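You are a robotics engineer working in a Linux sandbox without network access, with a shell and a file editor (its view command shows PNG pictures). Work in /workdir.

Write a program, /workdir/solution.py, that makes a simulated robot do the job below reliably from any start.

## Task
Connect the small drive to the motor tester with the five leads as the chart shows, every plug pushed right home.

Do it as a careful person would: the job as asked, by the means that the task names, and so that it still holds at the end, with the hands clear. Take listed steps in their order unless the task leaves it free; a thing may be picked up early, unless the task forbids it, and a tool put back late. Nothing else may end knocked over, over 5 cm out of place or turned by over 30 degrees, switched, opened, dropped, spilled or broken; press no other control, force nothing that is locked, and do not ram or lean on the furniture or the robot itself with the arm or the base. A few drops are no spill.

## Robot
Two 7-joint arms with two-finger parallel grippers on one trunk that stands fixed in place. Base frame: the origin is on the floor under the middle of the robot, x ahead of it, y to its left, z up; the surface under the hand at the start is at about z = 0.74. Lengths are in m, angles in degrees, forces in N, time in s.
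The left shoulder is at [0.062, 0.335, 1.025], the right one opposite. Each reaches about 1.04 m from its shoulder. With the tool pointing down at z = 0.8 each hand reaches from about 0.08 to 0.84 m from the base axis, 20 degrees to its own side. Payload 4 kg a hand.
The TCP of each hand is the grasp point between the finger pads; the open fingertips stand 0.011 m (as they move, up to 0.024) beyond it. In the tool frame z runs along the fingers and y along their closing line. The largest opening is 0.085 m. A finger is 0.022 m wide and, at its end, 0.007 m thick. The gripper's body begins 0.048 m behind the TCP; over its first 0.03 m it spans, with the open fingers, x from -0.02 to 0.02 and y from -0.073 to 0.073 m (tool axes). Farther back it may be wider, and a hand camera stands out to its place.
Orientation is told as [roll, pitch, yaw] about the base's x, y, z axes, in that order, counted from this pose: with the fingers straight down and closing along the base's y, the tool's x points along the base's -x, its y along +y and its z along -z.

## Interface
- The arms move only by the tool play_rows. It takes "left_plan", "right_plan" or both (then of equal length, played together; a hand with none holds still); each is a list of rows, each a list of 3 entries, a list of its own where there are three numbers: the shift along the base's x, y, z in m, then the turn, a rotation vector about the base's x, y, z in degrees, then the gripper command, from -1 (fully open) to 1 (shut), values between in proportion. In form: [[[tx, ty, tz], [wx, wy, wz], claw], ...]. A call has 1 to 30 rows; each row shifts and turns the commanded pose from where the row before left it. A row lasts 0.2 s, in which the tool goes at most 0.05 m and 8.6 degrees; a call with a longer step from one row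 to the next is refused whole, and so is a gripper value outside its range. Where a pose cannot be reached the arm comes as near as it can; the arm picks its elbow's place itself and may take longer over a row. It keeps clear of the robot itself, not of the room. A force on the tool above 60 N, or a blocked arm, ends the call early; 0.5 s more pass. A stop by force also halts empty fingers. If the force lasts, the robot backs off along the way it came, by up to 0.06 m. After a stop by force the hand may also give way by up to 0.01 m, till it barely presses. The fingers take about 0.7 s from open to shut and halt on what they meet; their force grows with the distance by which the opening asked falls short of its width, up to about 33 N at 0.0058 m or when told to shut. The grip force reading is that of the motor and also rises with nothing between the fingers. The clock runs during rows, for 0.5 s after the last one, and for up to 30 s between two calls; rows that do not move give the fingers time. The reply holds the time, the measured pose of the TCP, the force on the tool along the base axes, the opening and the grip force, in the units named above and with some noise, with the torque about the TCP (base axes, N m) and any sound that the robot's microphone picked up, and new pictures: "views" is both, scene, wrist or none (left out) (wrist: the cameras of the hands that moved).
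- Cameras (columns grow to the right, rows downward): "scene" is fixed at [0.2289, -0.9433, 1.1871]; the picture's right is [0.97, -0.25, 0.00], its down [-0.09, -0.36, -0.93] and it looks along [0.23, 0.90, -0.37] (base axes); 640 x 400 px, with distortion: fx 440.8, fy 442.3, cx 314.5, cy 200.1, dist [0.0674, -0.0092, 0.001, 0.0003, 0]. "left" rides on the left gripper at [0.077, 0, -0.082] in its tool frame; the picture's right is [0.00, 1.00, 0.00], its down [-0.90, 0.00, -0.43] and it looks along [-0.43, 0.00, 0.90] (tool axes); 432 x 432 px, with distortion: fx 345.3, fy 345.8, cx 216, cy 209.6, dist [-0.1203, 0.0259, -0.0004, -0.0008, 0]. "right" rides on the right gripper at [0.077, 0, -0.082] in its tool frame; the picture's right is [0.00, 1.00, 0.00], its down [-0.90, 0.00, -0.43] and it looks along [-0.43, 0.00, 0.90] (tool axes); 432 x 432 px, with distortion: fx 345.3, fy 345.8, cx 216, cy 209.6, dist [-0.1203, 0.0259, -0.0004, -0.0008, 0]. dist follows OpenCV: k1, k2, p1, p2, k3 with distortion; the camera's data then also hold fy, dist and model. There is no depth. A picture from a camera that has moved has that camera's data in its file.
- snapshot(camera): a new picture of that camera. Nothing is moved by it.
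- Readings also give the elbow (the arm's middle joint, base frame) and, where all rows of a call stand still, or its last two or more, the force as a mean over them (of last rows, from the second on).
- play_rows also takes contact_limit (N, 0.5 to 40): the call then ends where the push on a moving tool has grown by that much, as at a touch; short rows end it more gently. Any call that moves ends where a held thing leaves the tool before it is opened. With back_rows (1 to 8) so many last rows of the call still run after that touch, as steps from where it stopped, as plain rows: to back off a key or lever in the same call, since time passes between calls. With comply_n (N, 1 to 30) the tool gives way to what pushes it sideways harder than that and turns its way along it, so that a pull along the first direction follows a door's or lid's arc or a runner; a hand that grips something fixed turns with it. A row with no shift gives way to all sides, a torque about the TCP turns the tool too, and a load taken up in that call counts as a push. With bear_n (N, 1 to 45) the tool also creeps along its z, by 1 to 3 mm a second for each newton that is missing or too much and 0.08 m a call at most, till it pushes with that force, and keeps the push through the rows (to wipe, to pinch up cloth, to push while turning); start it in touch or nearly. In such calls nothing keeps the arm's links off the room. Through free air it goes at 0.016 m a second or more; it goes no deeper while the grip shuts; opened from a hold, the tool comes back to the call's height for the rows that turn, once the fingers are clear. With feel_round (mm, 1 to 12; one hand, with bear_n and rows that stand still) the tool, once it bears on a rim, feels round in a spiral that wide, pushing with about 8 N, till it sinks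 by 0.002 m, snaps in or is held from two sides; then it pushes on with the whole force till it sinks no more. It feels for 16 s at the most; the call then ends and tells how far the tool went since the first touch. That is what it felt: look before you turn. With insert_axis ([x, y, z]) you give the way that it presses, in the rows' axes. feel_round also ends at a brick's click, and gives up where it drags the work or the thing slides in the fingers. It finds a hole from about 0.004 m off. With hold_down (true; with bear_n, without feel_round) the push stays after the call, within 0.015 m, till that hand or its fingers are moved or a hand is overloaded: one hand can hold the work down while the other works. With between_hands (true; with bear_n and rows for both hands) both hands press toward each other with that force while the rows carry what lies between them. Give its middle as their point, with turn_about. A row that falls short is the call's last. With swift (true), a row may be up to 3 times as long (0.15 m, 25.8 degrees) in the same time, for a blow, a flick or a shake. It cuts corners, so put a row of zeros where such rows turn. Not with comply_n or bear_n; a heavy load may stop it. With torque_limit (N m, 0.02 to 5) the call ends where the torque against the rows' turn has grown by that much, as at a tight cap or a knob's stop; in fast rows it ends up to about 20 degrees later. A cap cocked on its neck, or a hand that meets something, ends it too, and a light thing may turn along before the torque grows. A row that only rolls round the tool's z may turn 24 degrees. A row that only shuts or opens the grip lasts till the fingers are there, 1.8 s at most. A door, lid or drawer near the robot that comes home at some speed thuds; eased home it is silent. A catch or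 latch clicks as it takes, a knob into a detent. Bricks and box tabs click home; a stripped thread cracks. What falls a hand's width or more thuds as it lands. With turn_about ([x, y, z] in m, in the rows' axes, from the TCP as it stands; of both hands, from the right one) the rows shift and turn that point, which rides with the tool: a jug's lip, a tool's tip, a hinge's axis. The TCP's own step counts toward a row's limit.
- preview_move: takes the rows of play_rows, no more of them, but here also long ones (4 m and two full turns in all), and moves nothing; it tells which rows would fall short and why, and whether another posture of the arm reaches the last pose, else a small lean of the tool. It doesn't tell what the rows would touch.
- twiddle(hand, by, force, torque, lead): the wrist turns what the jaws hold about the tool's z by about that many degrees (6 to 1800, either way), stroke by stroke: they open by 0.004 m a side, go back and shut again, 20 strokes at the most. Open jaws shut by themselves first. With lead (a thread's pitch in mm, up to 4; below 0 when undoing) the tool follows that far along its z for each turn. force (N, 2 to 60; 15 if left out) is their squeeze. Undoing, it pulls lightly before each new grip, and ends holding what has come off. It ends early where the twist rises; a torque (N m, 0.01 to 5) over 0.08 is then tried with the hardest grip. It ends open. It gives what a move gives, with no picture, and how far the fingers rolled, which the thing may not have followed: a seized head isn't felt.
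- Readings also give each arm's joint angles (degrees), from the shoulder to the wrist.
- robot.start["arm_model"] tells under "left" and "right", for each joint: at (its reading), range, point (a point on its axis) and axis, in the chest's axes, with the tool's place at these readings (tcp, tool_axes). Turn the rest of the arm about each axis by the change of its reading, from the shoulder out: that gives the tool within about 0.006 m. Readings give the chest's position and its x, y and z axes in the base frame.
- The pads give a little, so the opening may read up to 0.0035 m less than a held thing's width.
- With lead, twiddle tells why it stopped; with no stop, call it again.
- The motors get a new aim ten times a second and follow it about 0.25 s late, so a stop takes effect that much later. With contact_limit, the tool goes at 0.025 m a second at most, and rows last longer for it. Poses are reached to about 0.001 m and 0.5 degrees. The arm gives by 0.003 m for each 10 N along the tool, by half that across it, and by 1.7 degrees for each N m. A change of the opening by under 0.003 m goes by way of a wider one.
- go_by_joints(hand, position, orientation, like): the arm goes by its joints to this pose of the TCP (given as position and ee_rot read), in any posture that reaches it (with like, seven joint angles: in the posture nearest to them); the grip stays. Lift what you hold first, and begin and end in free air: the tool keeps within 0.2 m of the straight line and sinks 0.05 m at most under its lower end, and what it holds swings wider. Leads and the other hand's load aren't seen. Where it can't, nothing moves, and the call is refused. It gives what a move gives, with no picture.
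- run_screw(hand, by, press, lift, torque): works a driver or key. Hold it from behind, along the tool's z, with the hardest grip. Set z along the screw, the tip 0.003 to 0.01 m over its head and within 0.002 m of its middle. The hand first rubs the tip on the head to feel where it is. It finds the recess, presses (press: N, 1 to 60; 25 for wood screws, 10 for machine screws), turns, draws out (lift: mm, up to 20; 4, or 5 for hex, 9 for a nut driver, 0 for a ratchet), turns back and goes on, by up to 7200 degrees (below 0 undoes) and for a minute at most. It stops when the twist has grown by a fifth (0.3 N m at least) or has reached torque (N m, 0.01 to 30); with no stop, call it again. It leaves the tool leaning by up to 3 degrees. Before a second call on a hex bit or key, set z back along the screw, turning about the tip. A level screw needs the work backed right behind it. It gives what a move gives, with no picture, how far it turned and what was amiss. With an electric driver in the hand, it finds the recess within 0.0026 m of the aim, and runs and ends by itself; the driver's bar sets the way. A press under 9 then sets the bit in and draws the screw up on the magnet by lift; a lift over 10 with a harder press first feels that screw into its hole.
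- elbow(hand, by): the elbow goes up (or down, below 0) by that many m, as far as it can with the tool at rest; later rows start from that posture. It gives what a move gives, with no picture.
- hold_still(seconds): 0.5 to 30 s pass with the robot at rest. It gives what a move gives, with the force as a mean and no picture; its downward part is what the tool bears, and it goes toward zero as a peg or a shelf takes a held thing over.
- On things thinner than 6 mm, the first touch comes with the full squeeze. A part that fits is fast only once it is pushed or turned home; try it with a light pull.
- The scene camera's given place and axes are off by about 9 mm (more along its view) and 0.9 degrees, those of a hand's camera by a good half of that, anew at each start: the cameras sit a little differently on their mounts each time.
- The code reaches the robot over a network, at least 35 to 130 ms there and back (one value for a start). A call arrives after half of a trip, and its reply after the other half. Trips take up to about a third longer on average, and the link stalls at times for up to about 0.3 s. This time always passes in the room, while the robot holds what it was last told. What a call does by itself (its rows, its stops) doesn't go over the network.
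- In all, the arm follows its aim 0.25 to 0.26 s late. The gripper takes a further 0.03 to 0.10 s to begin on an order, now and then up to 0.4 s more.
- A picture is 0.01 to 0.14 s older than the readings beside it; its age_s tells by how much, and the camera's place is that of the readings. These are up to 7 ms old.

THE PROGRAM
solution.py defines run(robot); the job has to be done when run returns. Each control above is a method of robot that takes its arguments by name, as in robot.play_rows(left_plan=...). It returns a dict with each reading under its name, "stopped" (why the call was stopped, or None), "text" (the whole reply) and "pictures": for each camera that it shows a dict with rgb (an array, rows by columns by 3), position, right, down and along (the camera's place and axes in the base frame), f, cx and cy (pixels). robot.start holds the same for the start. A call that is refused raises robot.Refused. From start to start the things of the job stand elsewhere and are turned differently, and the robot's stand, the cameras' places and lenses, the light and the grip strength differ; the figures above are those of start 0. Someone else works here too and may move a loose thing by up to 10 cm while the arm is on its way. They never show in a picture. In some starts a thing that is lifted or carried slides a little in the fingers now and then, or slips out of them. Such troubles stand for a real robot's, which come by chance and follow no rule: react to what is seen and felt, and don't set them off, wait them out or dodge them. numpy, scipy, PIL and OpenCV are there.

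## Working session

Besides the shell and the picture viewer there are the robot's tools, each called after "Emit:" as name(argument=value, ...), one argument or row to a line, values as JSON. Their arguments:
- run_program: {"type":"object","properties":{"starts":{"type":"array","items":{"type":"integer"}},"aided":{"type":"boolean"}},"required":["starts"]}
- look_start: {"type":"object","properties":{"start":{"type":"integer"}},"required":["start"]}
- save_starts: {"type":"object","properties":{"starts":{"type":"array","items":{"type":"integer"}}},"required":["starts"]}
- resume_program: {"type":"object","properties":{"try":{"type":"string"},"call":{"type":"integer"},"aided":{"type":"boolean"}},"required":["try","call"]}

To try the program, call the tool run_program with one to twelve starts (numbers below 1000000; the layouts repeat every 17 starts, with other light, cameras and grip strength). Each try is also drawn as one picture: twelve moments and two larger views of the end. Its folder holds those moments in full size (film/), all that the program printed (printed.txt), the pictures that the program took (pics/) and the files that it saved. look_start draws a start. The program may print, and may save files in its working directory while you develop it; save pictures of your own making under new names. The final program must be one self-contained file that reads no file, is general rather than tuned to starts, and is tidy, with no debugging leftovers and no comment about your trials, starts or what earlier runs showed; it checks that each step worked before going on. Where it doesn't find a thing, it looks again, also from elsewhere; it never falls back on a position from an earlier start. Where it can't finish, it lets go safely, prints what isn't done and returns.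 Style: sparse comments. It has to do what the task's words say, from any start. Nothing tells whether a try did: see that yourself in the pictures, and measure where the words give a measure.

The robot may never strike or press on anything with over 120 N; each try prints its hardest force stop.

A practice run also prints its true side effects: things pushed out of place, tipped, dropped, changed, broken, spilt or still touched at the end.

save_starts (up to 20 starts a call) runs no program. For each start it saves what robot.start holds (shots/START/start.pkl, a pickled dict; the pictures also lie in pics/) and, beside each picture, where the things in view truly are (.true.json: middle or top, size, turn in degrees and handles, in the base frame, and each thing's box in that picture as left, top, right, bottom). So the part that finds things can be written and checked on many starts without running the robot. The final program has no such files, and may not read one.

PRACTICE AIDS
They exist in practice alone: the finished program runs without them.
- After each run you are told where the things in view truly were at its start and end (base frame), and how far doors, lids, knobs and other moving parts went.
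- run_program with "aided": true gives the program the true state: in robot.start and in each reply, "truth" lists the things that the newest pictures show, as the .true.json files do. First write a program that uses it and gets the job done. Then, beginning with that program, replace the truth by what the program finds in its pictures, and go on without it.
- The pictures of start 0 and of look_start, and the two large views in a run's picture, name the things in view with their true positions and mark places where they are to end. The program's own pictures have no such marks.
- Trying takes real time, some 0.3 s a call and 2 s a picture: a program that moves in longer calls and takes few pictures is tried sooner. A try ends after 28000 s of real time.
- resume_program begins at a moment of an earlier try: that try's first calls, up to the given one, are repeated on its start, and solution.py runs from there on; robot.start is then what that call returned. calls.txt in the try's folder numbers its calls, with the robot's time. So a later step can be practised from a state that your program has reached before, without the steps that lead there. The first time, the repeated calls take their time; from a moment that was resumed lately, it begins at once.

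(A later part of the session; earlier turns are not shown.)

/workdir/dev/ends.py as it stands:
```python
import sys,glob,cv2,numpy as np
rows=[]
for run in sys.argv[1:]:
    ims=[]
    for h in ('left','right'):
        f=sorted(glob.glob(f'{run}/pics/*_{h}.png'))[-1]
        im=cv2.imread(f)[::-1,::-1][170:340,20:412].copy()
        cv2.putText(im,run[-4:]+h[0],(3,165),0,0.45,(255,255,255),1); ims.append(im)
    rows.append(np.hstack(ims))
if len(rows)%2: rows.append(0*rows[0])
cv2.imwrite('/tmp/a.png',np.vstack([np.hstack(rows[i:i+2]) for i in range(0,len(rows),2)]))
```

View /tmp/a.png

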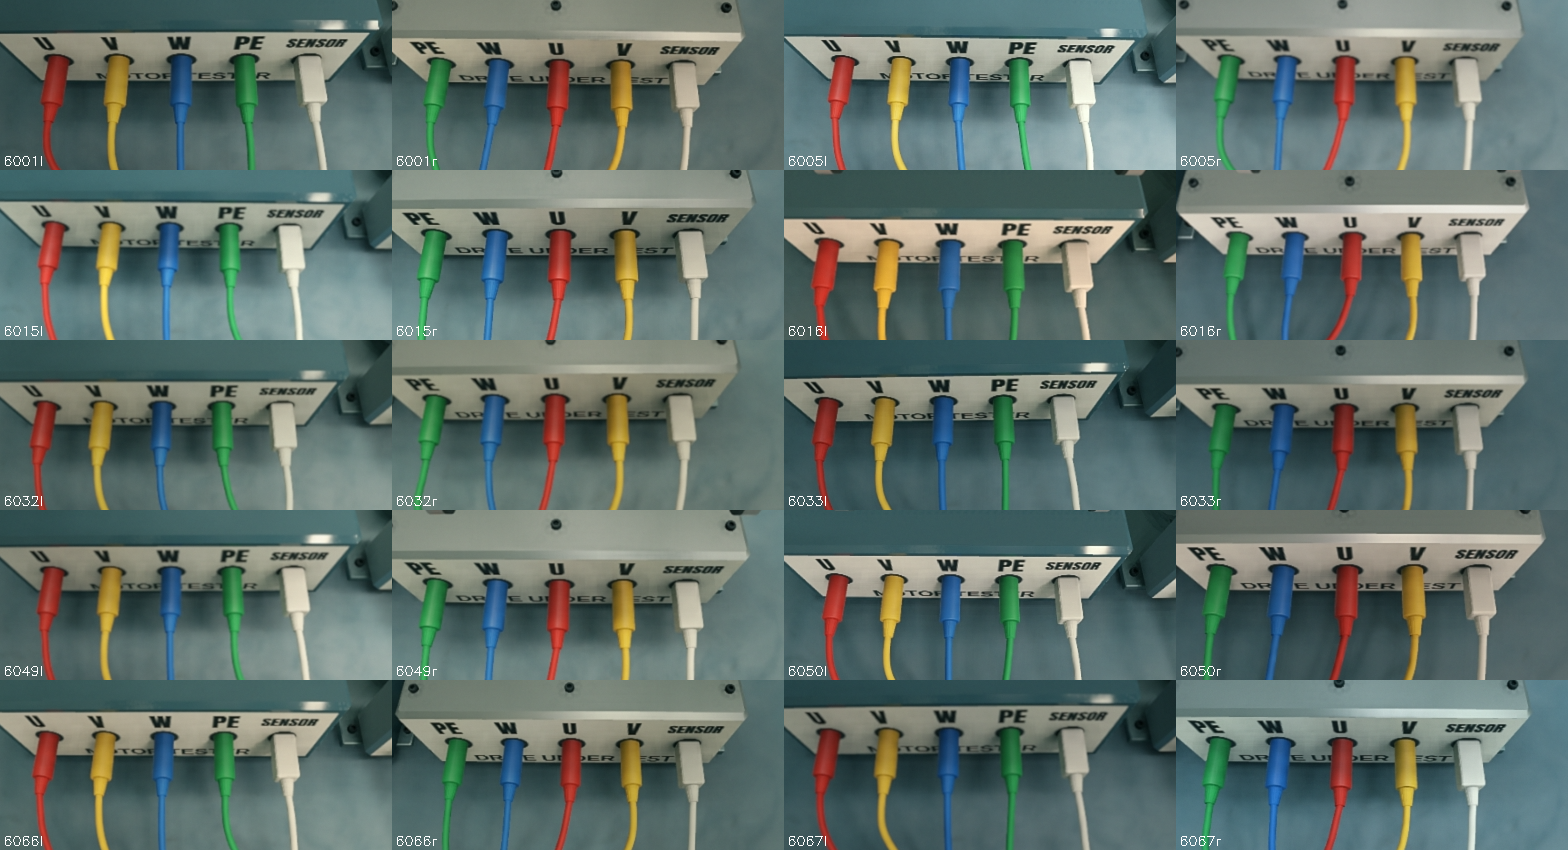

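Emit:
run_program(
  starts=[7005,7006,7007,7009,7010,7011,7012,7013,7014,7015,7016,7017],
)

```text
start 7005: the program ran to its end; ended at 974 s after 350 calls; force stops 0; side effects: none; picture: runs/049_start7005/film.png
truly, at the start (base frame, m): blue lead middle [0.323, -0.088, 0.743]; blue plug middle [0.31, 0.193, 0.747], turned 1.0 degrees; blue plug middle [0.339, -0.37, 0.747], turned -177.0 degrees; white lead middle [0.291, 0.027, 0.743]; white plug middle [0.303, 0.307, 0.747], turned -3.0 degrees; white plug middle [0.279, -0.252, 0.747], turned 178.0 degrees; red lead middle [0.468, 0.104, 0.743]; red plug middle [0.424, 0.382, 0.747], turned 4.0 degrees; red plug middle [0.516, -0.174, 0.747], turned -171.0 degrees; green lead middle [0.444, 0.007, 0.744]; green plug middle [0.505, 0.277, 0.747], turned -28.0 degrees; green plug middle [0.435, -0.274, 0.747], turned 179.0 degrees; yellow lead middle [0.523, -0.068, 0.743]; yellow plug middle [0.517, 0.214, 0.747], turned 1.0 degrees; yellow plug middle [0.529, -0.35, 0.747], turned -179.0 degrees; wiring chart middle [0.843, 0.0, 0.963], turned -90.0 degrees
truly, at the end (base frame, m): blue lead middle [0.408, 0.023, 0.768]; blue plug middle [0.546, 0.15, 0.796], turned -90.0 degrees; blue plug middle [0.546, -0.105, 0.796], turned -90.0 degrees; white lead middle [0.414, -0.087, 0.773]; white plug middle [0.543, 0.06, 0.796], turned -90.0 degrees; white plug middle [0.544, -0.24, 0.796], turned -90.0 degrees; red lead middle [0.442, 0.047, 0.764]; red plug middle [0.546, 0.24, 0.796], turned -90.0 degrees; red plug middle [0.546, -0.15, 0.796], turned -90.0 degrees; green lead middle [0.402, 0.027, 0.764]; green plug middle [0.546, 0.105, 0.796], turned -90.0 degrees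; green plug middle [0.546, -0.06, 0.796], turned -90.0 degrees; yellow lead middle [0.441, 0.003, 0.765]; yellow plug middle [0.546, 0.195, 0.796], turned -90.0 degrees; yellow plug middle [0.546, -0.195, 0.796], turned -89.0 degrees
All five leads are connected as the chart shows, and every plug is home.

start 7006: the program ran to its end; ended at 784 s after 306 calls; force stops 0; side effects: none; picture: runs/049_start7006/film.png
truly, at the start (base frame, m): blue lead middle [0.35, -0.024, 0.743]; blue plug middle [0.365, 0.258, 0.747], turned -3.0 degrees; blue plug middle [0.335, -0.305, 0.747], turned 177.0 degrees; white lead middle [0.457, -0.234, 0.743]; white plug middle [0.439, 0.045, 0.747], turned 5.0 degrees; white plug middle [0.486, -0.512, 0.747], turned -174.0 degrees; red lead middle [0.408, -0.032, 0.743]; red plug middle [0.404, 0.248, 0.747], turned 7.0 degrees; red plug middle [0.434, -0.306, 0.747], turned -159.0 degrees; green lead middle [0.585, -0.009, 0.743]; green plug middle [0.605, 0.273, 0.747], turned -4.0 degrees; green plug middle [0.565, -0.29, 0.747], turned 176.0 degrees; yellow lead middle [0.509, -0.136, 0.744]; yellow plug middle [0.566, 0.14, 0.747], turned -12.0 degrees; yellow plug middle [0.449, -0.411, 0.748], turned 166.0 degrees
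truly, at the end (base frame, m): blue lead middle [0.457, -0.077, 0.771]; blue plug middle [0.596, 0.05, 0.796], turned -90.0 degrees; blue plug middle [0.596, -0.205, 0.796], turned -90.0 degrees; white lead middle [0.468, -0.19, 0.765]; white plug middle [0.593, -0.04, 0.796], turned -90.0 degrees; white plug middle [0.594, -0.34, 0.796], turned -90.0 degrees; red lead middle [0.486, -0.053, 0.773]; red plug middle [0.596, 0.14, 0.796], turned -90.0 degrees; red plug middle [0.596, -0.25, 0.796], turned -90.0 degrees; green lead middle [0.464, -0.124, 0.769]; green plug middle [0.596, 0.005, 0.796], turned -90.0 degrees; green plug middle [0.596, -0.16, 0.796], turned -56.0 degrees; yellow lead middle [0.489, -0.1, 0.767]; yellow plug middle [0.596, 0.095, 0.796], turned -89.0 degrees; yellow plug middle [0.596, -0.295, 0.796], turned -90.0 degrees
All five leads are connected as the chart shows, and every plug is home.

start 7007: the program ran to its end; ended at 819 s after 299 calls; force stops 0; side effects: none; picture: runs/049_start7007/film.png
truly, at the start (base frame, m): blue lead middle [0.424, -0.189, 0.743]; blue plug middle [0.387, 0.091, 0.747], turned 8.0 degrees; blue plug middle [0.461, -0.469, 0.747], turned -172.0 degrees; white lead middle [0.434, -0.01, 0.744]; white plug middle [0.433, 0.27, 0.747], turned 1.0 degrees; white plug middle [0.415, -0.288, 0.748], turned 168.0 degrees; red lead middle [0.586, -0.214, 0.743]; red plug middle [0.637, 0.063, 0.747], turned -2.0 degrees; red plug middle [0.529, -0.489, 0.747], turned 170.0 degrees; green lead middle [0.573, 0.006, 0.744]; green plug middle [0.538, 0.284, 0.747], turned 8.0 degrees; green plug middle [0.643, -0.263, 0.747], turned -167.0 degrees; yellow lead middle [0.568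, -0.005, 0.744]; yellow plug middle [0.597, 0.274, 0.747], turned -6.0 degrees; yellow plug middle [0.585, -0.283, 0.748], turned -170.0 degrees
truly, at the end (base frame, m): blue lead middle [0.516, -0.107, 0.768]; blue plug middle [0.646, 0.05, 0.796], turned -90.0 degrees; blue plug middle [0.646, -0.205, 0.796], turned -90.0 degrees; white lead middle [0.521, -0.166, 0.77]; white plug middle [0.643, -0.04, 0.796], turned -90.0 degrees; white plug middle [0.643, -0.339, 0.795], turned -90.0 degrees; red lead middle [0.537, -0.054, 0.765]; red plug middle [0.646, 0.14, 0.796], turned -89.0 degrees; red plug middle [0.646, -0.25, 0.796], turned -90.0 degrees; green lead middle [0.532, -0.066, 0.765]; green plug middle [0.646, 0.005, 0.796], turned -91.0 degrees; green plug middle [0.646, -0.16, 0.796], turned -90.0 degrees; yellow lead middle [0.54, -0.1, 0.768]; yellow plug middle [0.646, 0.095, 0.796], turned -90.0 degrees; yellow plug middle [0.646, -0.295, 0.796], turned -90.0 degrees
All five leads are connected as the chart shows, and every plug is home.

start 7009: the program ran to its end; ended at 971 s after 372 calls; force stops 0; side effects: none; picture: runs/049_start7009/film.png
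truly, at the start (base frame, m): blue lead middle [0.337, -0.039, 0.743]; blue plug middle [0.343, 0.243, 0.747], turned -1.0 degrees; blue plug middle [0.332, -0.321, 0.747], turned 179.0 degrees; white lead middle [0.403, -0.04, 0.743]; white plug middle [0.403, 0.239, 0.747], turned 0.0 degrees; white plug middle [0.404, -0.32, 0.747], turned -180.0 degrees; red lead middle [0.535, -0.196, 0.743]; red plug middle [0.573, 0.082, 0.747], turned -1.0 degrees; red plug middle [0.487, -0.473, 0.747], turned 174.0 degrees; green lead middle [0.522, -0.092, 0.746]; green plug middle [0.484, 0.184, 0.747], turned -7.0 degrees; green plug middle [0.588, -0.363, 0.747], turned -173.0 degrees; yellow lead middle [0.486, 0.013, 0.745]; yellow plug middle [0.498, 0.293, 0.747], turned -178.0 degrees; yellow plug middle [0.521, -0.254, 0.753], turned 30.0 degrees
truly, at the end (base frame, m): blue lead middle [0.459, -0.074, 0.768]; blue plug middle [0.596, 0.05, 0.796], turned -90.0 degrees; blue plug middle [0.596, -0.205, 0.796], turned -90.0 degrees; white lead middle [0.485, -0.176, 0.764]; white plug middle [0.593, -0.04, 0.796], turned -90.0 degrees; white plug middle [0.593, -0.339, 0.795], turned -91.0 degrees; red lead middle [0.492, -0.064, 0.764]; red plug middle [0.596, 0.14, 0.796], turned -90.0 degrees; red plug middle [0.596, -0.25, 0.796], turned -90.0 degrees; green lead middle [0.487, -0.118, 0.772]; green plug middle [0.596, 0.005, 0.796], turned 90.0 degrees; green plug middle [0.596, -0.16, 0.796], turned -89.0 degrees; yellow lead middle [0.496, -0.101, 0.766]; yellow plug middle [0.596, 0.095, 0.796], turned 90.0 degrees; yellow plug middle [0.596, -0.295, 0.796], turned 90.0 degrees
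All five leads are connected as the chart shows, and every plug is home.

start 7010: the program ran to its end; ended at 795 s after 301 calls; force stops 0; side effects: none; picture: runs/049_start7010/film.png
truly, at the start (base frame, m): blue lead middle [0.334, 0.004, 0.743]; blue plug middle [0.322, 0.286, 0.747], turned 2.0 degrees; blue plug middle [0.346, -0.278, 0.747], turned -178.0 degrees; white lead middle [0.542, -0.092, 0.744]; white plug middle [0.585, 0.181, 0.747], turned 3.0 degrees; white plug middle [0.469, -0.36, 0.747], turned 169.0 degrees; red lead middle [0.514, 0.133, 0.746]; red plug middle [0.508, 0.412, 0.747], turned -5.0 degrees; red plug middle [0.574, -0.142, 0.748], turned -170.0 degrees; green lead middle [0.517, 0.081, 0.743]; green plug middle [0.584, 0.352, 0.747], turned -8.0 degrees; green plug middle [0.483, -0.191, 0.747], turned -170.0 degrees; yellow lead middle [0.52, 0.071, 0.747]; yellow plug middle [0.484, 0.35, 0.747], turned 5.0 degrees; yellow plug middle [0.554, -0.205, 0.748], turned 176.0 degrees; wiring chart middle [0.893, 0.05, 0.963], turned -90.0 degrees
truly, at the end (base frame, m): blue lead middle [0.458, 0.078, 0.77]; blue plug middle [0.596, 0.2, 0.796], turned -90.0 degrees; blue plug middle [0.596, -0.055, 0.796], turned -90.0 degrees; white lead middle [0.478, -0.051, 0.764]; white plug middle [0.593, 0.11, 0.796], turned -90.0 degrees; white plug middle [0.594, -0.19, 0.796], turned -90.0 degrees; red lead middle [0.493, 0.096, 0.764]; red plug middle [0.596, 0.29, 0.796], turned -90.0 degrees; red plug middle [0.596, -0.1, 0.796], turned -90.0 degrees; green lead middle [0.451, 0.07, 0.765]; green plug middle [0.596, 0.155, 0.796], turned -90.0 degrees; green plug middle [0.596, -0.01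, 0.796], turned -90.0 degrees; yellow lead middle [0.49, 0.05, 0.766]; yellow plug middle [0.596, 0.245, 0.796], turned -90.0 degrees; yellow plug middle [0.596, -0.145, 0.796], turned -90.0 degrees
All five leads are connected as the chart shows, and every plug is home.

start 7011: the program ran to its end; ended at 889 s after 316 calls; force stops 0; side effects: none; picture: runs/049_start7011/film.png
truly, at the start (base frame, m): blue lead middle [0.402, -0.092, 0.743]; blue plug middle [0.404, 0.19, 0.747], turned 0.0 degrees; blue plug middle [0.399, -0.374, 0.747], turned 180.0 degrees; white lead middle [0.381, 0.002, 0.743]; white plug middle [0.375, 0.281, 0.747], turned 1.0 degrees; white plug middle [0.386, -0.278, 0.747], turned -179.0 degrees; red lead middle [0.584, 0.013, 0.743]; red plug middle [0.557, 0.294, 0.747], turned 6.0 degrees; red plug middle [0.611, -0.268, 0.747], turned -174.0 degrees; green lead middle [0.623, -0.16, 0.743]; green plug middle [0.622, 0.122, 0.747], turned 0.0 degrees; green plug middle [0.625, -0.442, 0.747], turned -180.0 degrees; yellow lead middle [0.64, -0.069, 0.743]; yellow plug middle [0.63, 0.213, 0.747], turned 2.0 degrees; yellow plug middle [0.65, -0.351, 0.747], turned -178.0 degrees
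truly, at the end (base frame, m): blue lead middle [0.508, -0.077, 0.771]; blue plug middle [0.646, 0.05, 0.796], turned -90.0 degrees; blue plug middle [0.646, -0.205, 0.796], turned -90.0 degrees; white lead middle [0.514, -0.186, 0.774]; white plug middle [0.643, -0.04, 0.796], turned -89.0 degrees; white plug middle [0.644, -0.34, 0.796], turned -90.0 degrees; red lead middle [0.543, -0.055, 0.764]; red plug middle [0.646, 0.14, 0.796], turned -90.0 degrees; red plug middle [0.646, -0.249, 0.796], turned -91.0 degrees; green lead middle [0.502, -0.085, 0.766]; green plug middle [0.646, 0.005, 0.796], turned -90.0 degrees; green plug middle [0.646, -0.16, 0.796], turned -90.0 degrees; yellow lead middle [0.541, -0.097, 0.766]; yellow plug middle [0.646, 0.095, 0.796], turned -90.0 degrees; yellow plug middle [0.646, -0.295, 0.796], turned -91.0 degrees
All five leads are connected as the chart shows, and every plug is home.

start 7012: the program ran to its end; ended at 717 s after 278 calls; force stops 0; side effects: none; picture: runs/049_start7012/film.png
truly, at the start (base frame, m): blue lead middle [0.403, 0.049, 0.743]; blue plug middle [0.403, 0.331, 0.747], turned 0.0 degrees; blue plug middle [0.403, -0.233, 0.747], turned -180.0 degrees; white lead middle [0.445, -0.076, 0.743]; white plug middle [0.443, 0.203, 0.747], turned 0.0 degrees; white plug middle [0.447, -0.356, 0.747], turned -180.0 degrees; red lead middle [0.498, 0.036, 0.743]; red plug middle [0.509, 0.318, 0.747], turned -2.0 degrees; red plug middle [0.488, -0.246, 0.747], turned 178.0 degrees; green lead middle [0.621, 0.053, 0.744]; green plug middle [0.629, 0.333, 0.747], turned -12.0 degrees; green plug middle [0.625, -0.228, 0.747], turned 177.0 degrees; yellow lead middle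 [0.632, 0.128, 0.745]; yellow plug middle [0.701, 0.399, 0.747], turned -24.0 degrees; yellow plug middle [0.58, -0.148, 0.748], turned 164.0 degrees
truly, at the end (base frame, m): blue lead middle [0.508, 0.029, 0.768]; blue plug middle [0.646, 0.15, 0.796], turned -90.0 degrees; blue plug middle [0.646, -0.105, 0.796], turned -91.0 degrees; white lead middle [0.517, -0.088, 0.766]; white plug middle [0.643, 0.06, 0.797], turned -90.0 degrees; white plug middle [0.644, -0.239, 0.796], turned -90.0 degrees; red lead middle [0.537, 0.04, 0.775]; red plug middle [0.646, 0.24, 0.796], turned -89.0 degrees; red plug middle [0.646, -0.15, 0.796], turned -90.0 degrees; green lead middle [0.531, 0.028, 0.773]; green plug middle [0.646, 0.105, 0.796], turned -90.0 degrees; green plug middle [0.646, -0.06, 0.796], turned -90.0 degrees; yellow lead middle [0.539, 0.005, 0.77]; yellow plug middle [0.646, 0.195, 0.796], turned -90.0 degrees; yellow plug middle [0.646, -0.195, 0.796], turned 89.0 degrees
All five leads are connected as the chart shows, and every plug is home.

start 7013: the program ran to its end; ended at 718 s after 266 calls; force stops 0; side effects: none; picture: runs/049_start7013/film.png
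truly, at the start (base frame, m): blue lead middle [0.351, -0.096, 0.743]; blue plug middle [0.353, 0.186, 0.747], turned 0.0 degrees; blue plug middle [0.35, -0.378, 0.747], turned 180.0 degrees; white lead middle [0.407, -0.143, 0.743]; white plug middle [0.402, 0.137, 0.747], turned 1.0 degrees; white plug middle [0.412, -0.422, 0.747], turned -179.0 degrees; red lead middle [0.452, -0.037, 0.743]; red plug middle [0.481, 0.244, 0.747], turned -6.0 degrees; red plug middle [0.424, -0.317, 0.747], turned 174.0 degrees; green lead middle [0.49, -0.185, 0.743]; green plug middle [0.49, 0.097, 0.747], turned 0.0 degrees; green plug middle [0.489, -0.467, 0.747], turned 180.0 degrees; yellow lead middle [0.593, -0.113, 0.743]; yellow plug middle [0.587, 0.169, 0.747], turned 1.0 degrees; yellow plug middle [0.598, -0.395, 0.747], turned -179.0 degrees
truly, at the end (base frame, m): blue lead middle [0.458, -0.12, 0.77]; blue plug middle [0.596, 0.0, 0.796], turned -90.0 degrees; blue plug middle [0.596, -0.255, 0.796], turned -91.0 degrees; white lead middle [0.464, -0.236, 0.771]; white plug middle [0.593, -0.09, 0.796], turned -90.0 degrees; white plug middle [0.593, -0.39, 0.797], turned -91.0 degrees; red lead middle [0.491, -0.105, 0.768]; red plug middle [0.596, 0.09, 0.796], turned -90.0 degrees; red plug middle [0.596, -0.3, 0.796], turned -90.0 degrees; green lead middle [0.459, -0.156, 0.769]; green plug middle [0.596, -0.045, 0.796], turned 91.0 degrees; green plug middle [0.596, -0.21, 0.796], turned -90.0 degrees; yellow lead middle [0.492, -0.148, 0.766]; yellow plug middle [0.596, 0.045, 0.796], turned -90.0 degrees; yellow plug middle [0.596, -0.345, 0.796], turned -90.0 degrees
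All five leads are connected as the chart shows, and every plug is home.

start 7014: the program ran to its end; ended at 667 s after 263 calls; force stops 0; side effects: none; picture: runs/049_start7014/film.png
truly, at the start (base frame, m): blue lead middle [0.336, 0.074, 0.745]; blue plug middle [0.343, 0.356, 0.747], turned 0.0 degrees; blue plug middle [0.335, -0.207, 0.747], turned -171.0 degrees; white lead middle [0.36, -0.037, 0.743]; white plug middle [0.325, 0.235, 0.747], turned -4.0 degrees; white plug middle [0.399, -0.311, 0.747], turned -173.0 degrees; red lead middle [0.44, 0.1, 0.743]; red plug middle [0.425, 0.382, 0.747], turned 3.0 degrees; red plug middle [0.456, -0.181, 0.747], turned -177.0 degrees; green lead middle [0.502, 0.063, 0.743]; green plug middle [0.495, 0.345, 0.747], turned 1.0 degrees; green plug middle [0.508, -0.219, 0.747], turned -179.0 degrees; yellow lead middle [0.565, 0.098, 0.743]; yellow plug middle [0.56, 0.38, 0.747], turned 1.0 degrees; yellow plug middle [0.571, -0.184, 0.747], turned -179.0 degrees
truly, at the end (base frame, m): blue lead middle [0.457, 0.029, 0.771]; blue plug middle [0.596, 0.15, 0.796], turned -90.0 degrees; blue plug middle [0.596, -0.105, 0.796], turned -91.0 degrees; white lead middle [0.464, -0.087, 0.774]; white plug middle [0.593, 0.06, 0.796], turned -90.0 degrees; white plug middle [0.593, -0.24, 0.796], turned -90.0 degrees; red lead middle [0.49, 0.045, 0.767]; red plug middle [0.596, 0.24, 0.796], turned -90.0 degrees; red plug middle [0.596, -0.15, 0.796], turned -90.0 degrees; green lead middle [0.452, 0.02, 0.765]; green plug middle [0.596, 0.105, 0.796], turned -90.0 degrees; green plug middle [0.596, -0.06, 0.796], turned -90.0 degrees; yellow lead middle [0.491, -0.004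, 0.766]; yellow plug middle [0.596, 0.195, 0.796], turned -89.0 degrees; yellow plug middle [0.596, -0.195, 0.796], turned -90.0 degrees
All five leads are connected as the chart shows, and every plug is home.

start 7015: the program ran to its end; ended at 631 s after 254 calls; force stops 0; side effects: none; picture: runs/049_start7015/film.png
truly, at the start (base frame, m): blue lead middle [0.328, -0.027, 0.743]; blue plug middle [0.326, 0.255, 0.747], turned 0.0 degrees; blue plug middle [0.33, -0.309, 0.747], turned -180.0 degrees; white lead middle [0.421, 0.0, 0.743]; white plug middle [0.431, 0.279, 0.747], turned -2.0 degrees; white plug middle [0.411, -0.28, 0.747], turned 178.0 degrees; red lead middle [0.402, 0.087, 0.743]; red plug middle [0.427, 0.368, 0.747], turned -6.0 degrees; red plug middle [0.38, -0.195, 0.747], turned 175.0 degrees; green lead middle [0.537, -0.131, 0.743]; green plug middle [0.496, 0.148, 0.747], turned 8.0 degrees; green plug middle [0.578, -0.41, 0.747], turned -174.0 degrees; yellow lead middle [0.547, 0.015, 0.744]; yellow plug middle [0.559, 0.296, 0.747], turned -3.0 degrees; yellow plug middle [0.509, -0.263, 0.748], turned 163.0 degrees; wiring chart middle [0.893, -0.05, 0.963], turned -90.0 degrees
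truly, at the end (base frame, m): blue lead middle [0.458, -0.021, 0.771]; blue plug middle [0.596, 0.1, 0.796], turned -90.0 degrees; blue plug middle [0.596, -0.155, 0.796], turned -91.0 degrees; white lead middle [0.465, -0.137, 0.769]; white plug middle [0.593, 0.01, 0.796], turned -90.0 degrees; white plug middle [0.593, -0.29, 0.797], turned -90.0 degrees; red lead middle [0.489, -0.006, 0.777]; red plug middle [0.596, 0.19, 0.796], turned -90.0 degrees; red plug middle [0.596, -0.2, 0.796], turned -90.0 degrees; green lead middle [0.467, -0.068, 0.767]; green plug middle [0.596, 0.055, 0.796], turned 90.0 degrees; green plug middle [0.596, -0.11, 0.796], turned -90.0 degrees; yellow lead middle [0.49, -0.053, 0.766]; yellow plug middle [0.596, 0.145, 0.796], turned -90.0 degrees; yellow plug middle [0.596, -0.245, 0.796], turned -90.0 degrees
All five leads are connected as the chart shows, and every plug is home.

start 7016: the program ran to its end; ended at 733 s after 283 calls; force stops 0; side effects: none; picture: runs/049_start7016/film.png
truly, at the start (base frame, m): blue lead middle [0.321, -0.05, 0.743]; blue plug middle [0.324, 0.232, 0.747], turned -1.0 degrees; blue plug middle [0.318, -0.332, 0.747], turned 179.0 degrees; white lead middle [0.344, -0.131, 0.743]; white plug middle [0.352, 0.148, 0.747], turned -2.0 degrees; white plug middle [0.336, -0.41, 0.747], turned 178.0 degrees; red lead middle [0.392, 0.051, 0.743]; red plug middle [0.392, 0.333, 0.747], turned 0.0 degrees; red plug middle [0.393, -0.231, 0.747], turned -180.0 degrees; green lead middle [0.487, -0.063, 0.743]; green plug middle [0.443, 0.214, 0.747], turned 10.0 degrees; green plug middle [0.546, -0.337, 0.747], turned -173.0 degrees; yellow lead middle [0.536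, 0.054, 0.744]; yellow plug middle [0.59, 0.331, 0.747], turned -12.0 degrees; yellow plug middle [0.462, -0.217, 0.748], turned 160.0 degrees
truly, at the end (base frame, m): blue lead middle [0.408, -0.024, 0.77]; blue plug middle [0.546, 0.1, 0.796], turned -90.0 degrees; blue plug middle [0.546, -0.155, 0.796], turned -90.0 degrees; white lead middle [0.416, -0.139, 0.767]; white plug middle [0.543, 0.01, 0.797], turned -90.0 degrees; white plug middle [0.544, -0.29, 0.796], turned -90.0 degrees; red lead middle [0.438, -0.006, 0.776]; red plug middle [0.546, 0.19, 0.796], turned -90.0 degrees; red plug middle [0.546, -0.2, 0.796], turned -90.0 degrees; green lead middle [0.412, -0.011, 0.764]; green plug middle [0.546, 0.055, 0.796], turned -27.0 degrees; green plug middle [0.546, -0.11, 0.796], turned -90.0 degrees; yellow lead middle [0.448, -0.046, 0.768]; yellow plug middle [0.546, 0.145, 0.796], turned -90.0 degrees; yellow plug middle [0.546, -0.245, 0.796], turned 90.0 degrees
All five leads are connected as the chart shows, and every plug is home.

start 7017: the program ran to its end; ended at 707 s after 273 calls; force stops 0; side effects: none; picture: runs/049_start7017/film.png
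truly, at the start (base frame, m): blue lead middle [0.376, 0.107, 0.743]; blue plug middle [0.383, 0.389, 0.747], turned -2.0 degrees; blue plug middle [0.368, -0.175, 0.747], turned 178.0 degrees; white lead middle [0.433, -0.098, 0.743]; white plug middle [0.454, 0.18, 0.747], turned -5.0 degrees; white plug middle [0.412, -0.377, 0.747], turned 175.0 degrees; red lead middle [0.487, 0.086, 0.744]; red plug middle [0.509, 0.366, 0.747], turned -7.0 degrees; red plug middle [0.46, -0.194, 0.747], turned 165.0 degrees; green lead middle [0.554, -0.083, 0.743]; green plug middle [0.594, 0.195, 0.747], turned -9.0 degrees; green plug middle [0.504, -0.36, 0.747], turned 172.0 degrees; yellow lead middle [0.504, 0.082, 0.745]; yellow plug middle [0.455, 0.36, 0.747], turned 9.0 degrees; yellow plug middle [0.559, -0.194, 0.748], turned -161.0 degrees
truly, at the end (base frame, m): blue lead middle [0.458, 0.029, 0.77]; blue plug middle [0.596, 0.15, 0.796], turned -90.0 degrees; blue plug middle [0.596, -0.105, 0.796], turned -90.0 degrees; white lead middle [0.467, -0.086, 0.764]; white plug middle [0.593, 0.06, 0.796], turned -90.0 degrees; white plug middle [0.593, -0.24, 0.795], turned -90.0 degrees; red lead middle [0.49, 0.045, 0.775]; red plug middle [0.596, 0.24, 0.796], turned -90.0 degrees; red plug middle [0.596, -0.15, 0.796], turned -90.0 degrees; green lead middle [0.475, -0.025, 0.768]; green plug middle [0.596, 0.105, 0.796], turned 90.0 degrees; green plug middle [0.596, -0.06, 0.796], turned -90.0 degrees; yellow lead middle [0.492, 0.0, 0.765]; yellow plug middle [0.596, 0.195, 0.796], turned -90.0 degrees; yellow plug middle [0.596, -0.195, 0.796], turned -90.0 degrees
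All five leads are connected as the chart shows, and every plug is home.
```

```bash
cd /workdir && python3 dev/ends.py runs/049* && ls runs/049_start7005 && sed -n 1,12p runs/049_start7005/calls.txt && cat dev/sheet.py
```

```text
calls.txt
film
film.png
pics
printed.txt
solution.py
1 1.0 s play_rows
2 2.5 s play_rows
3 4.4 s play_rows
4 7.3 s play_rows
5 9.4 s play_rows
6 11.5 s play_rows
7 15.2 s play_rows
8 18.3 s play_rows
9 21.1 s play_rows
10 24.2 s play_rows
11 26.5 s play_rows
12 28.6 s play_rows
import sys,glob,cv2,numpy as np,os
run,a,b=sys.argv[1],int(sys.argv[2]),int(sys.argv[3]); h=sys.argv[4] if len(sys.argv)>4 else '*'
ims=[]
for f in sorted(glob.glob(f'{run}/pics/*_{h}.png')):
    n=int(os.path.basename(f).split('_')[0])
    if a<=n<=b and 'scene' not in f:
        im=cv2.resize(cv2.imread(f)[::-1,::-1],(250,250),interpolation=cv2.INTER_AREA); cv2.putText(im,os.path.basename(f)[:5],(3,245),0,0.5,(255,255,255),1); ims.append(im)
while len(ims)%7: ims.append(0*ims[0])
cv2.imwrite('/tmp/a.png',np.vstack([np.hstack(ims[i:i+7]) for i in range(0,len(ims),7)]))
```

View /tmp/a.png

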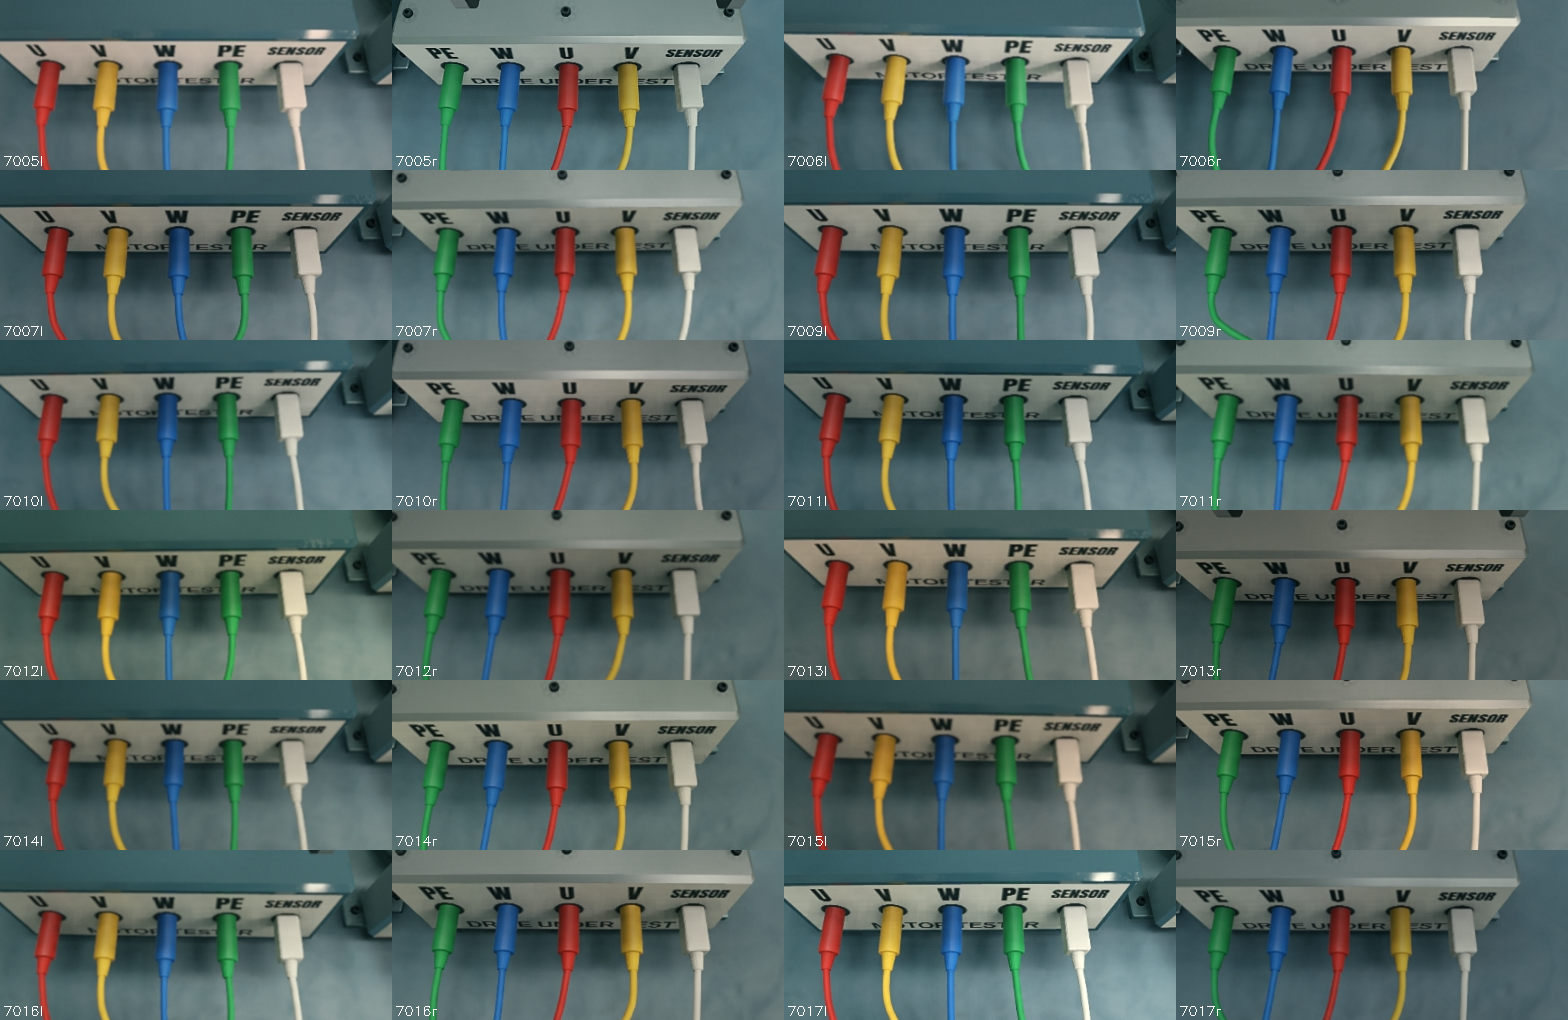

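```bash
cd /workdir && ls runs/049_start7005/pics/*.png | wc -l; ls runs/049_start7009/pics/*.png | wc -l; python3 dev/sheet.py runs/049_start7005 20 200 && cp /tmp/a.png /tmp/b.png && python3 dev/sheet.py runs/049_start7005 201 400
```

```text
95
102
```

View /tmp/b.png

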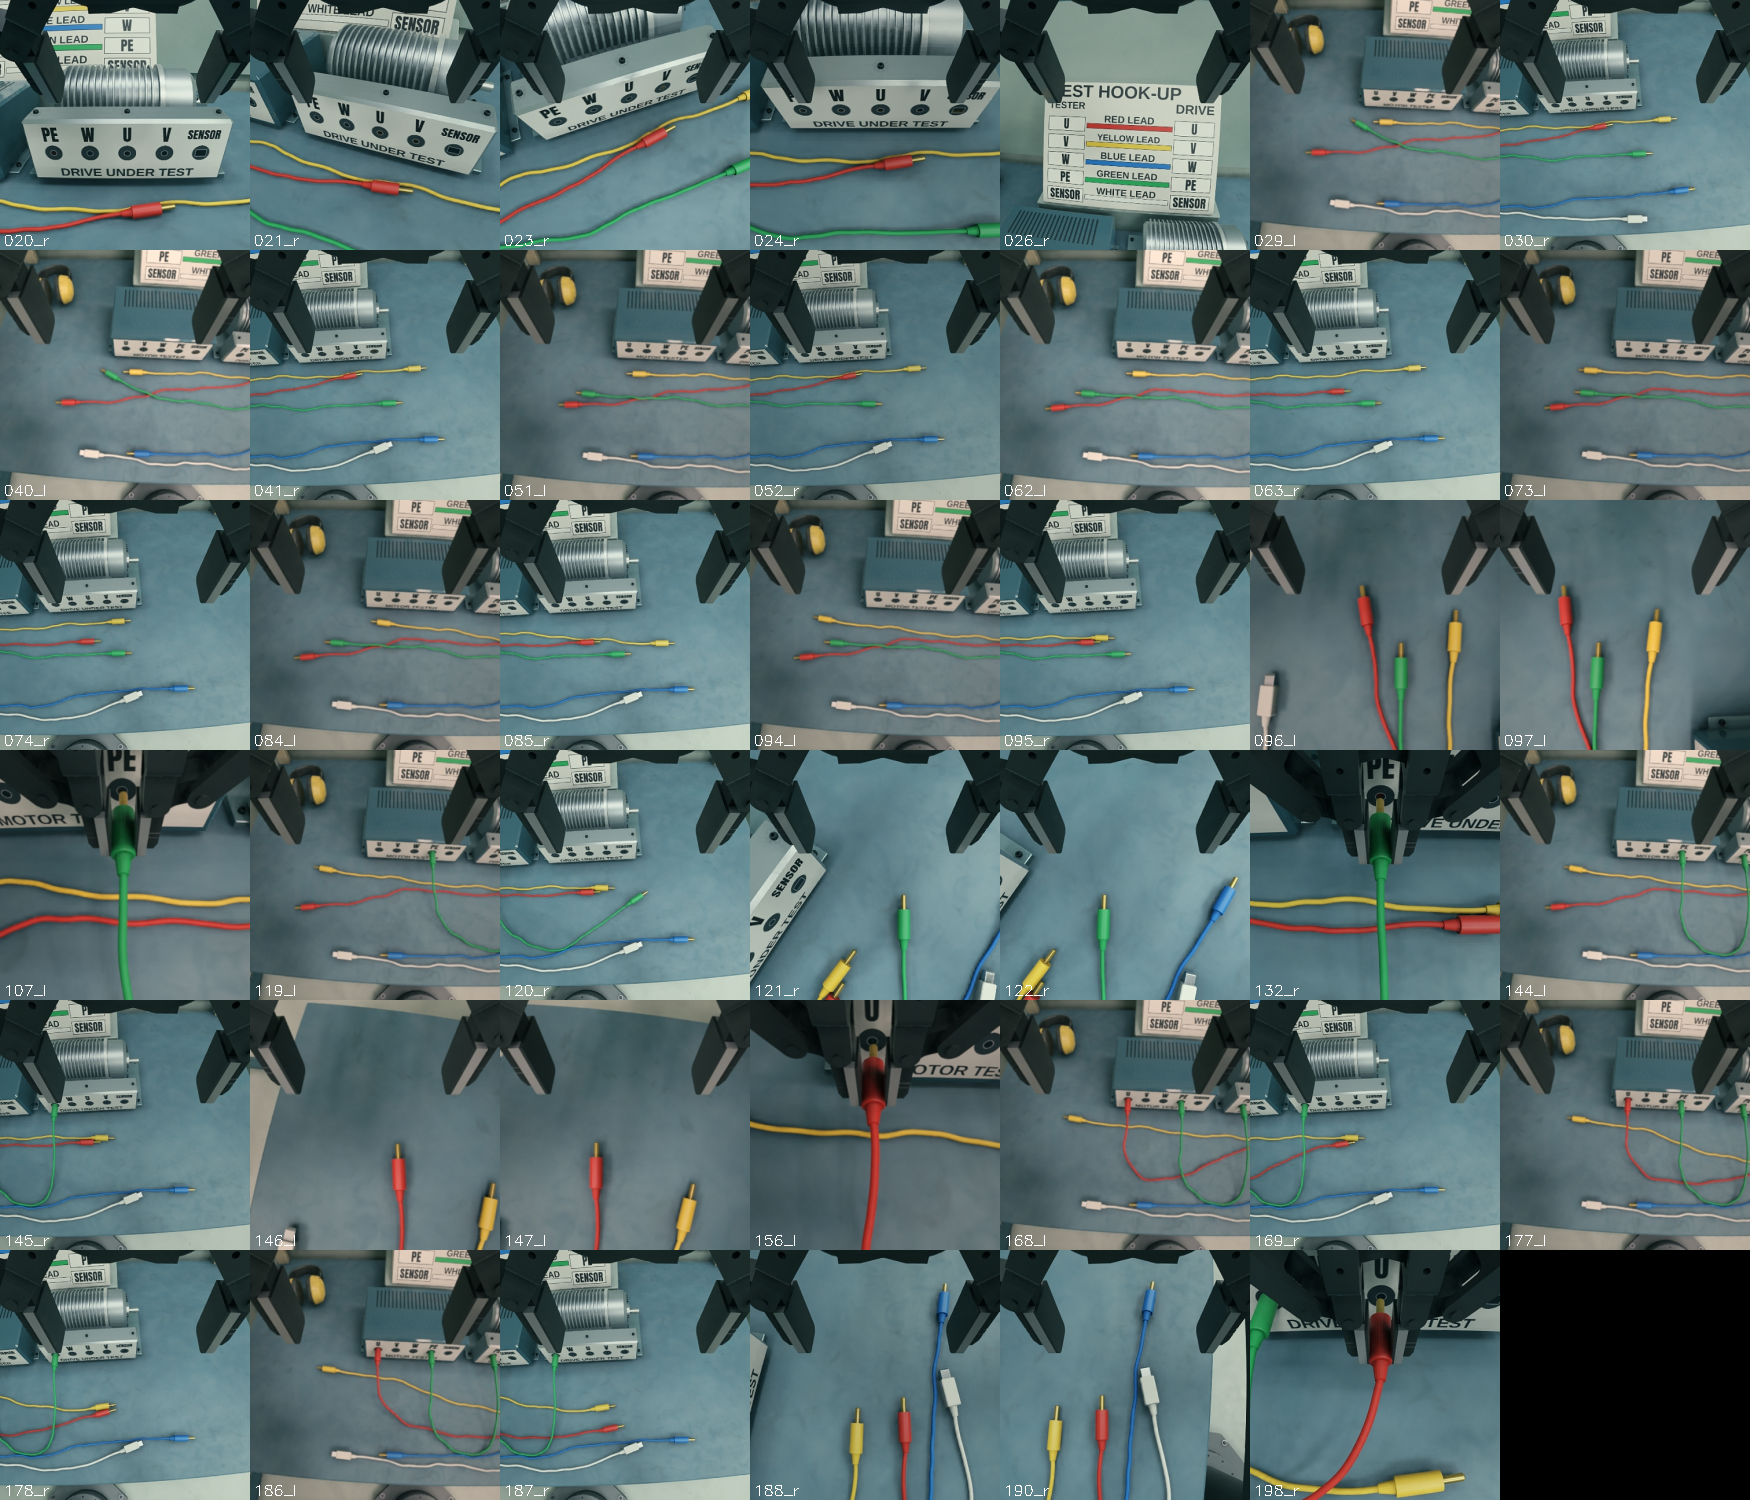

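View /tmp/a.png

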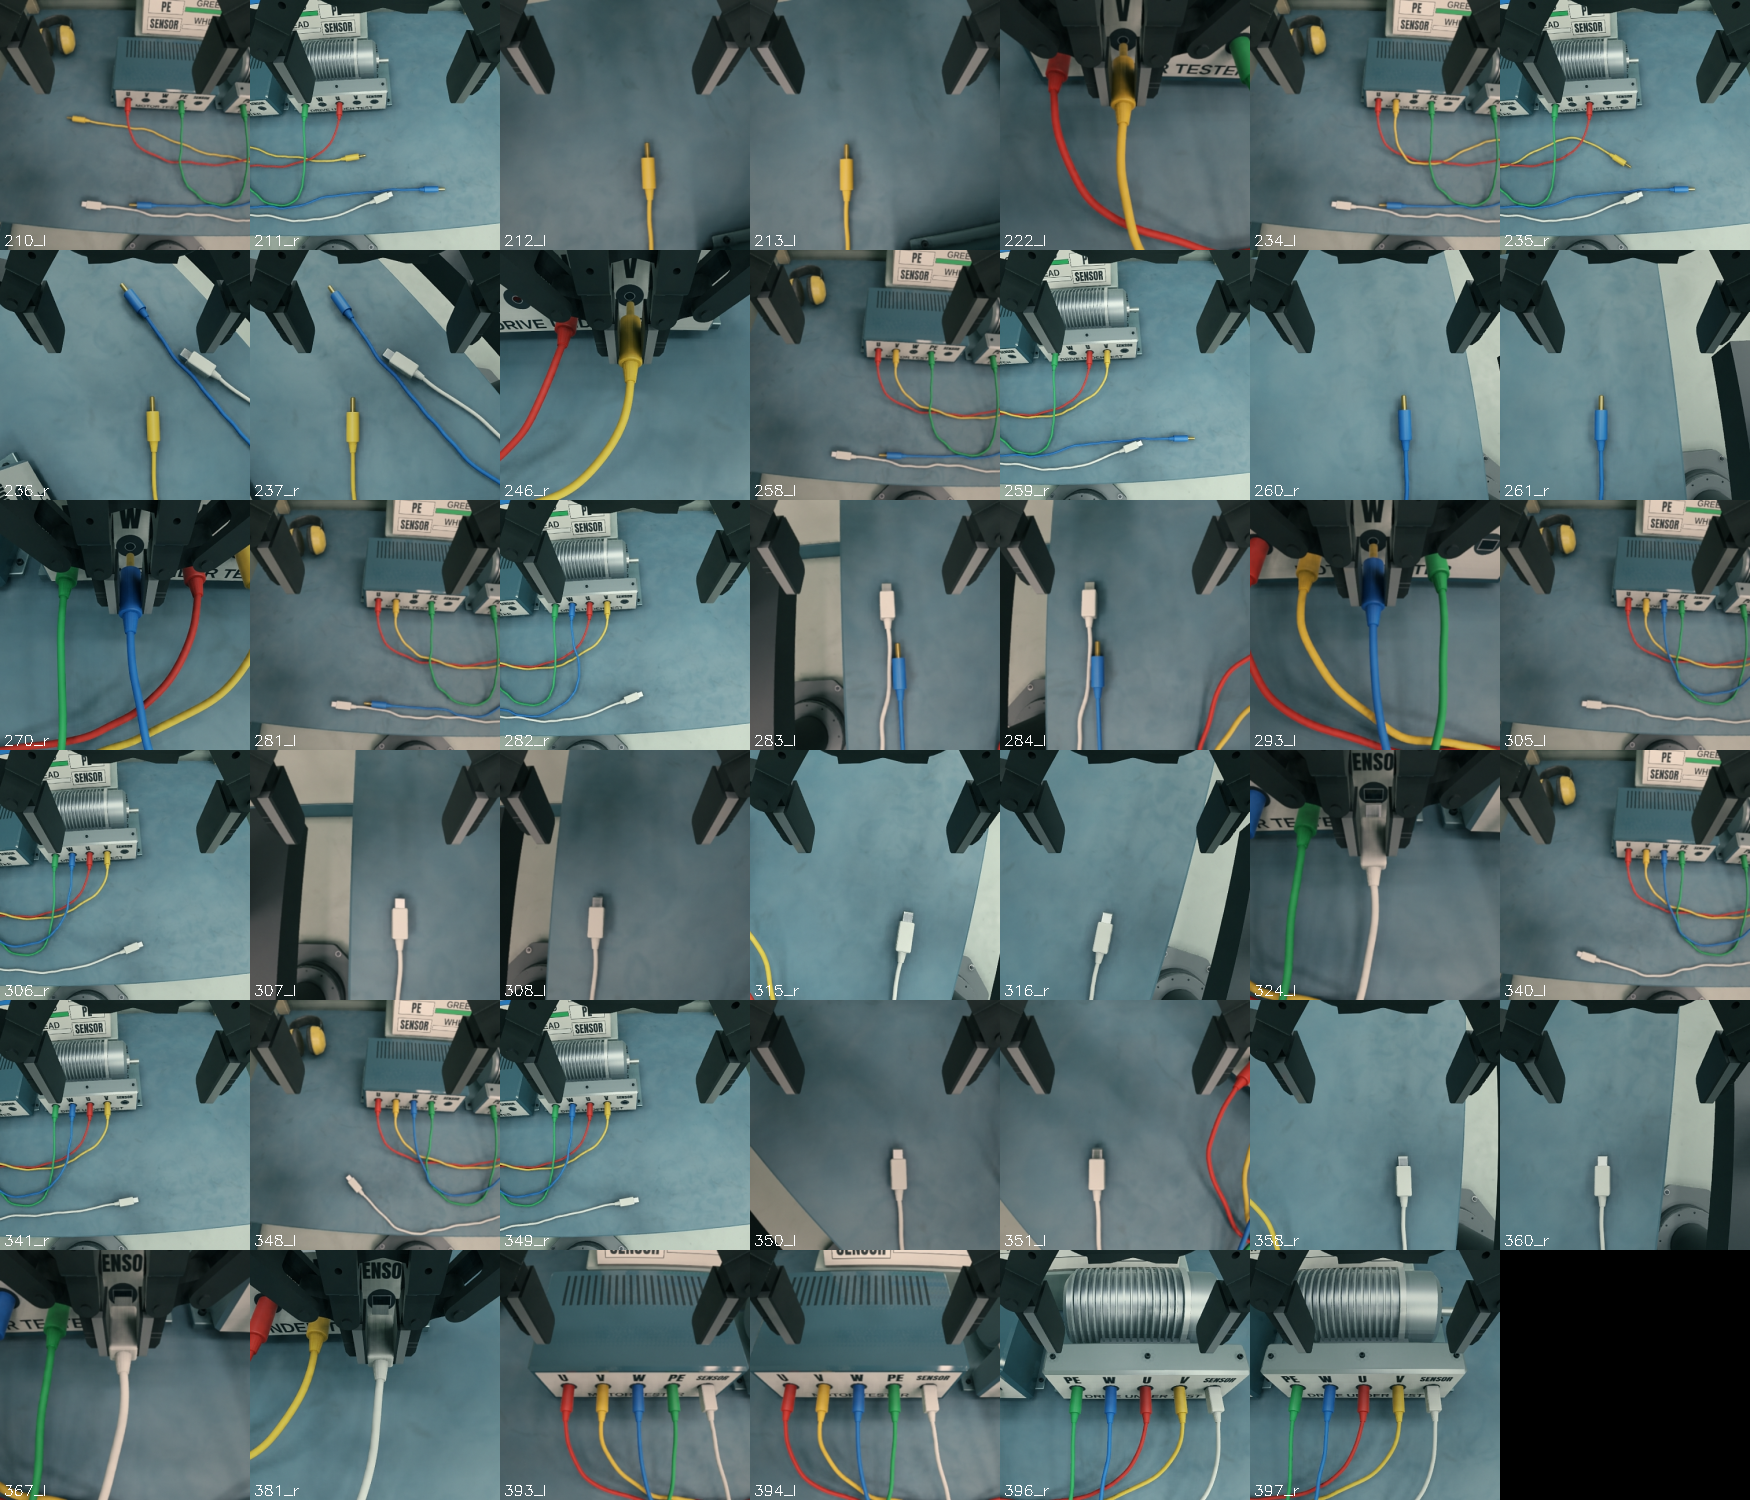

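```bash
cd /workdir && python3 dev/sheet.py runs/049_start7009 27 200 && cp /tmp/a.png /tmp/b.png && python3 dev/sheet.py runs/049_start7009 201 450
```

```text
(no output)
```

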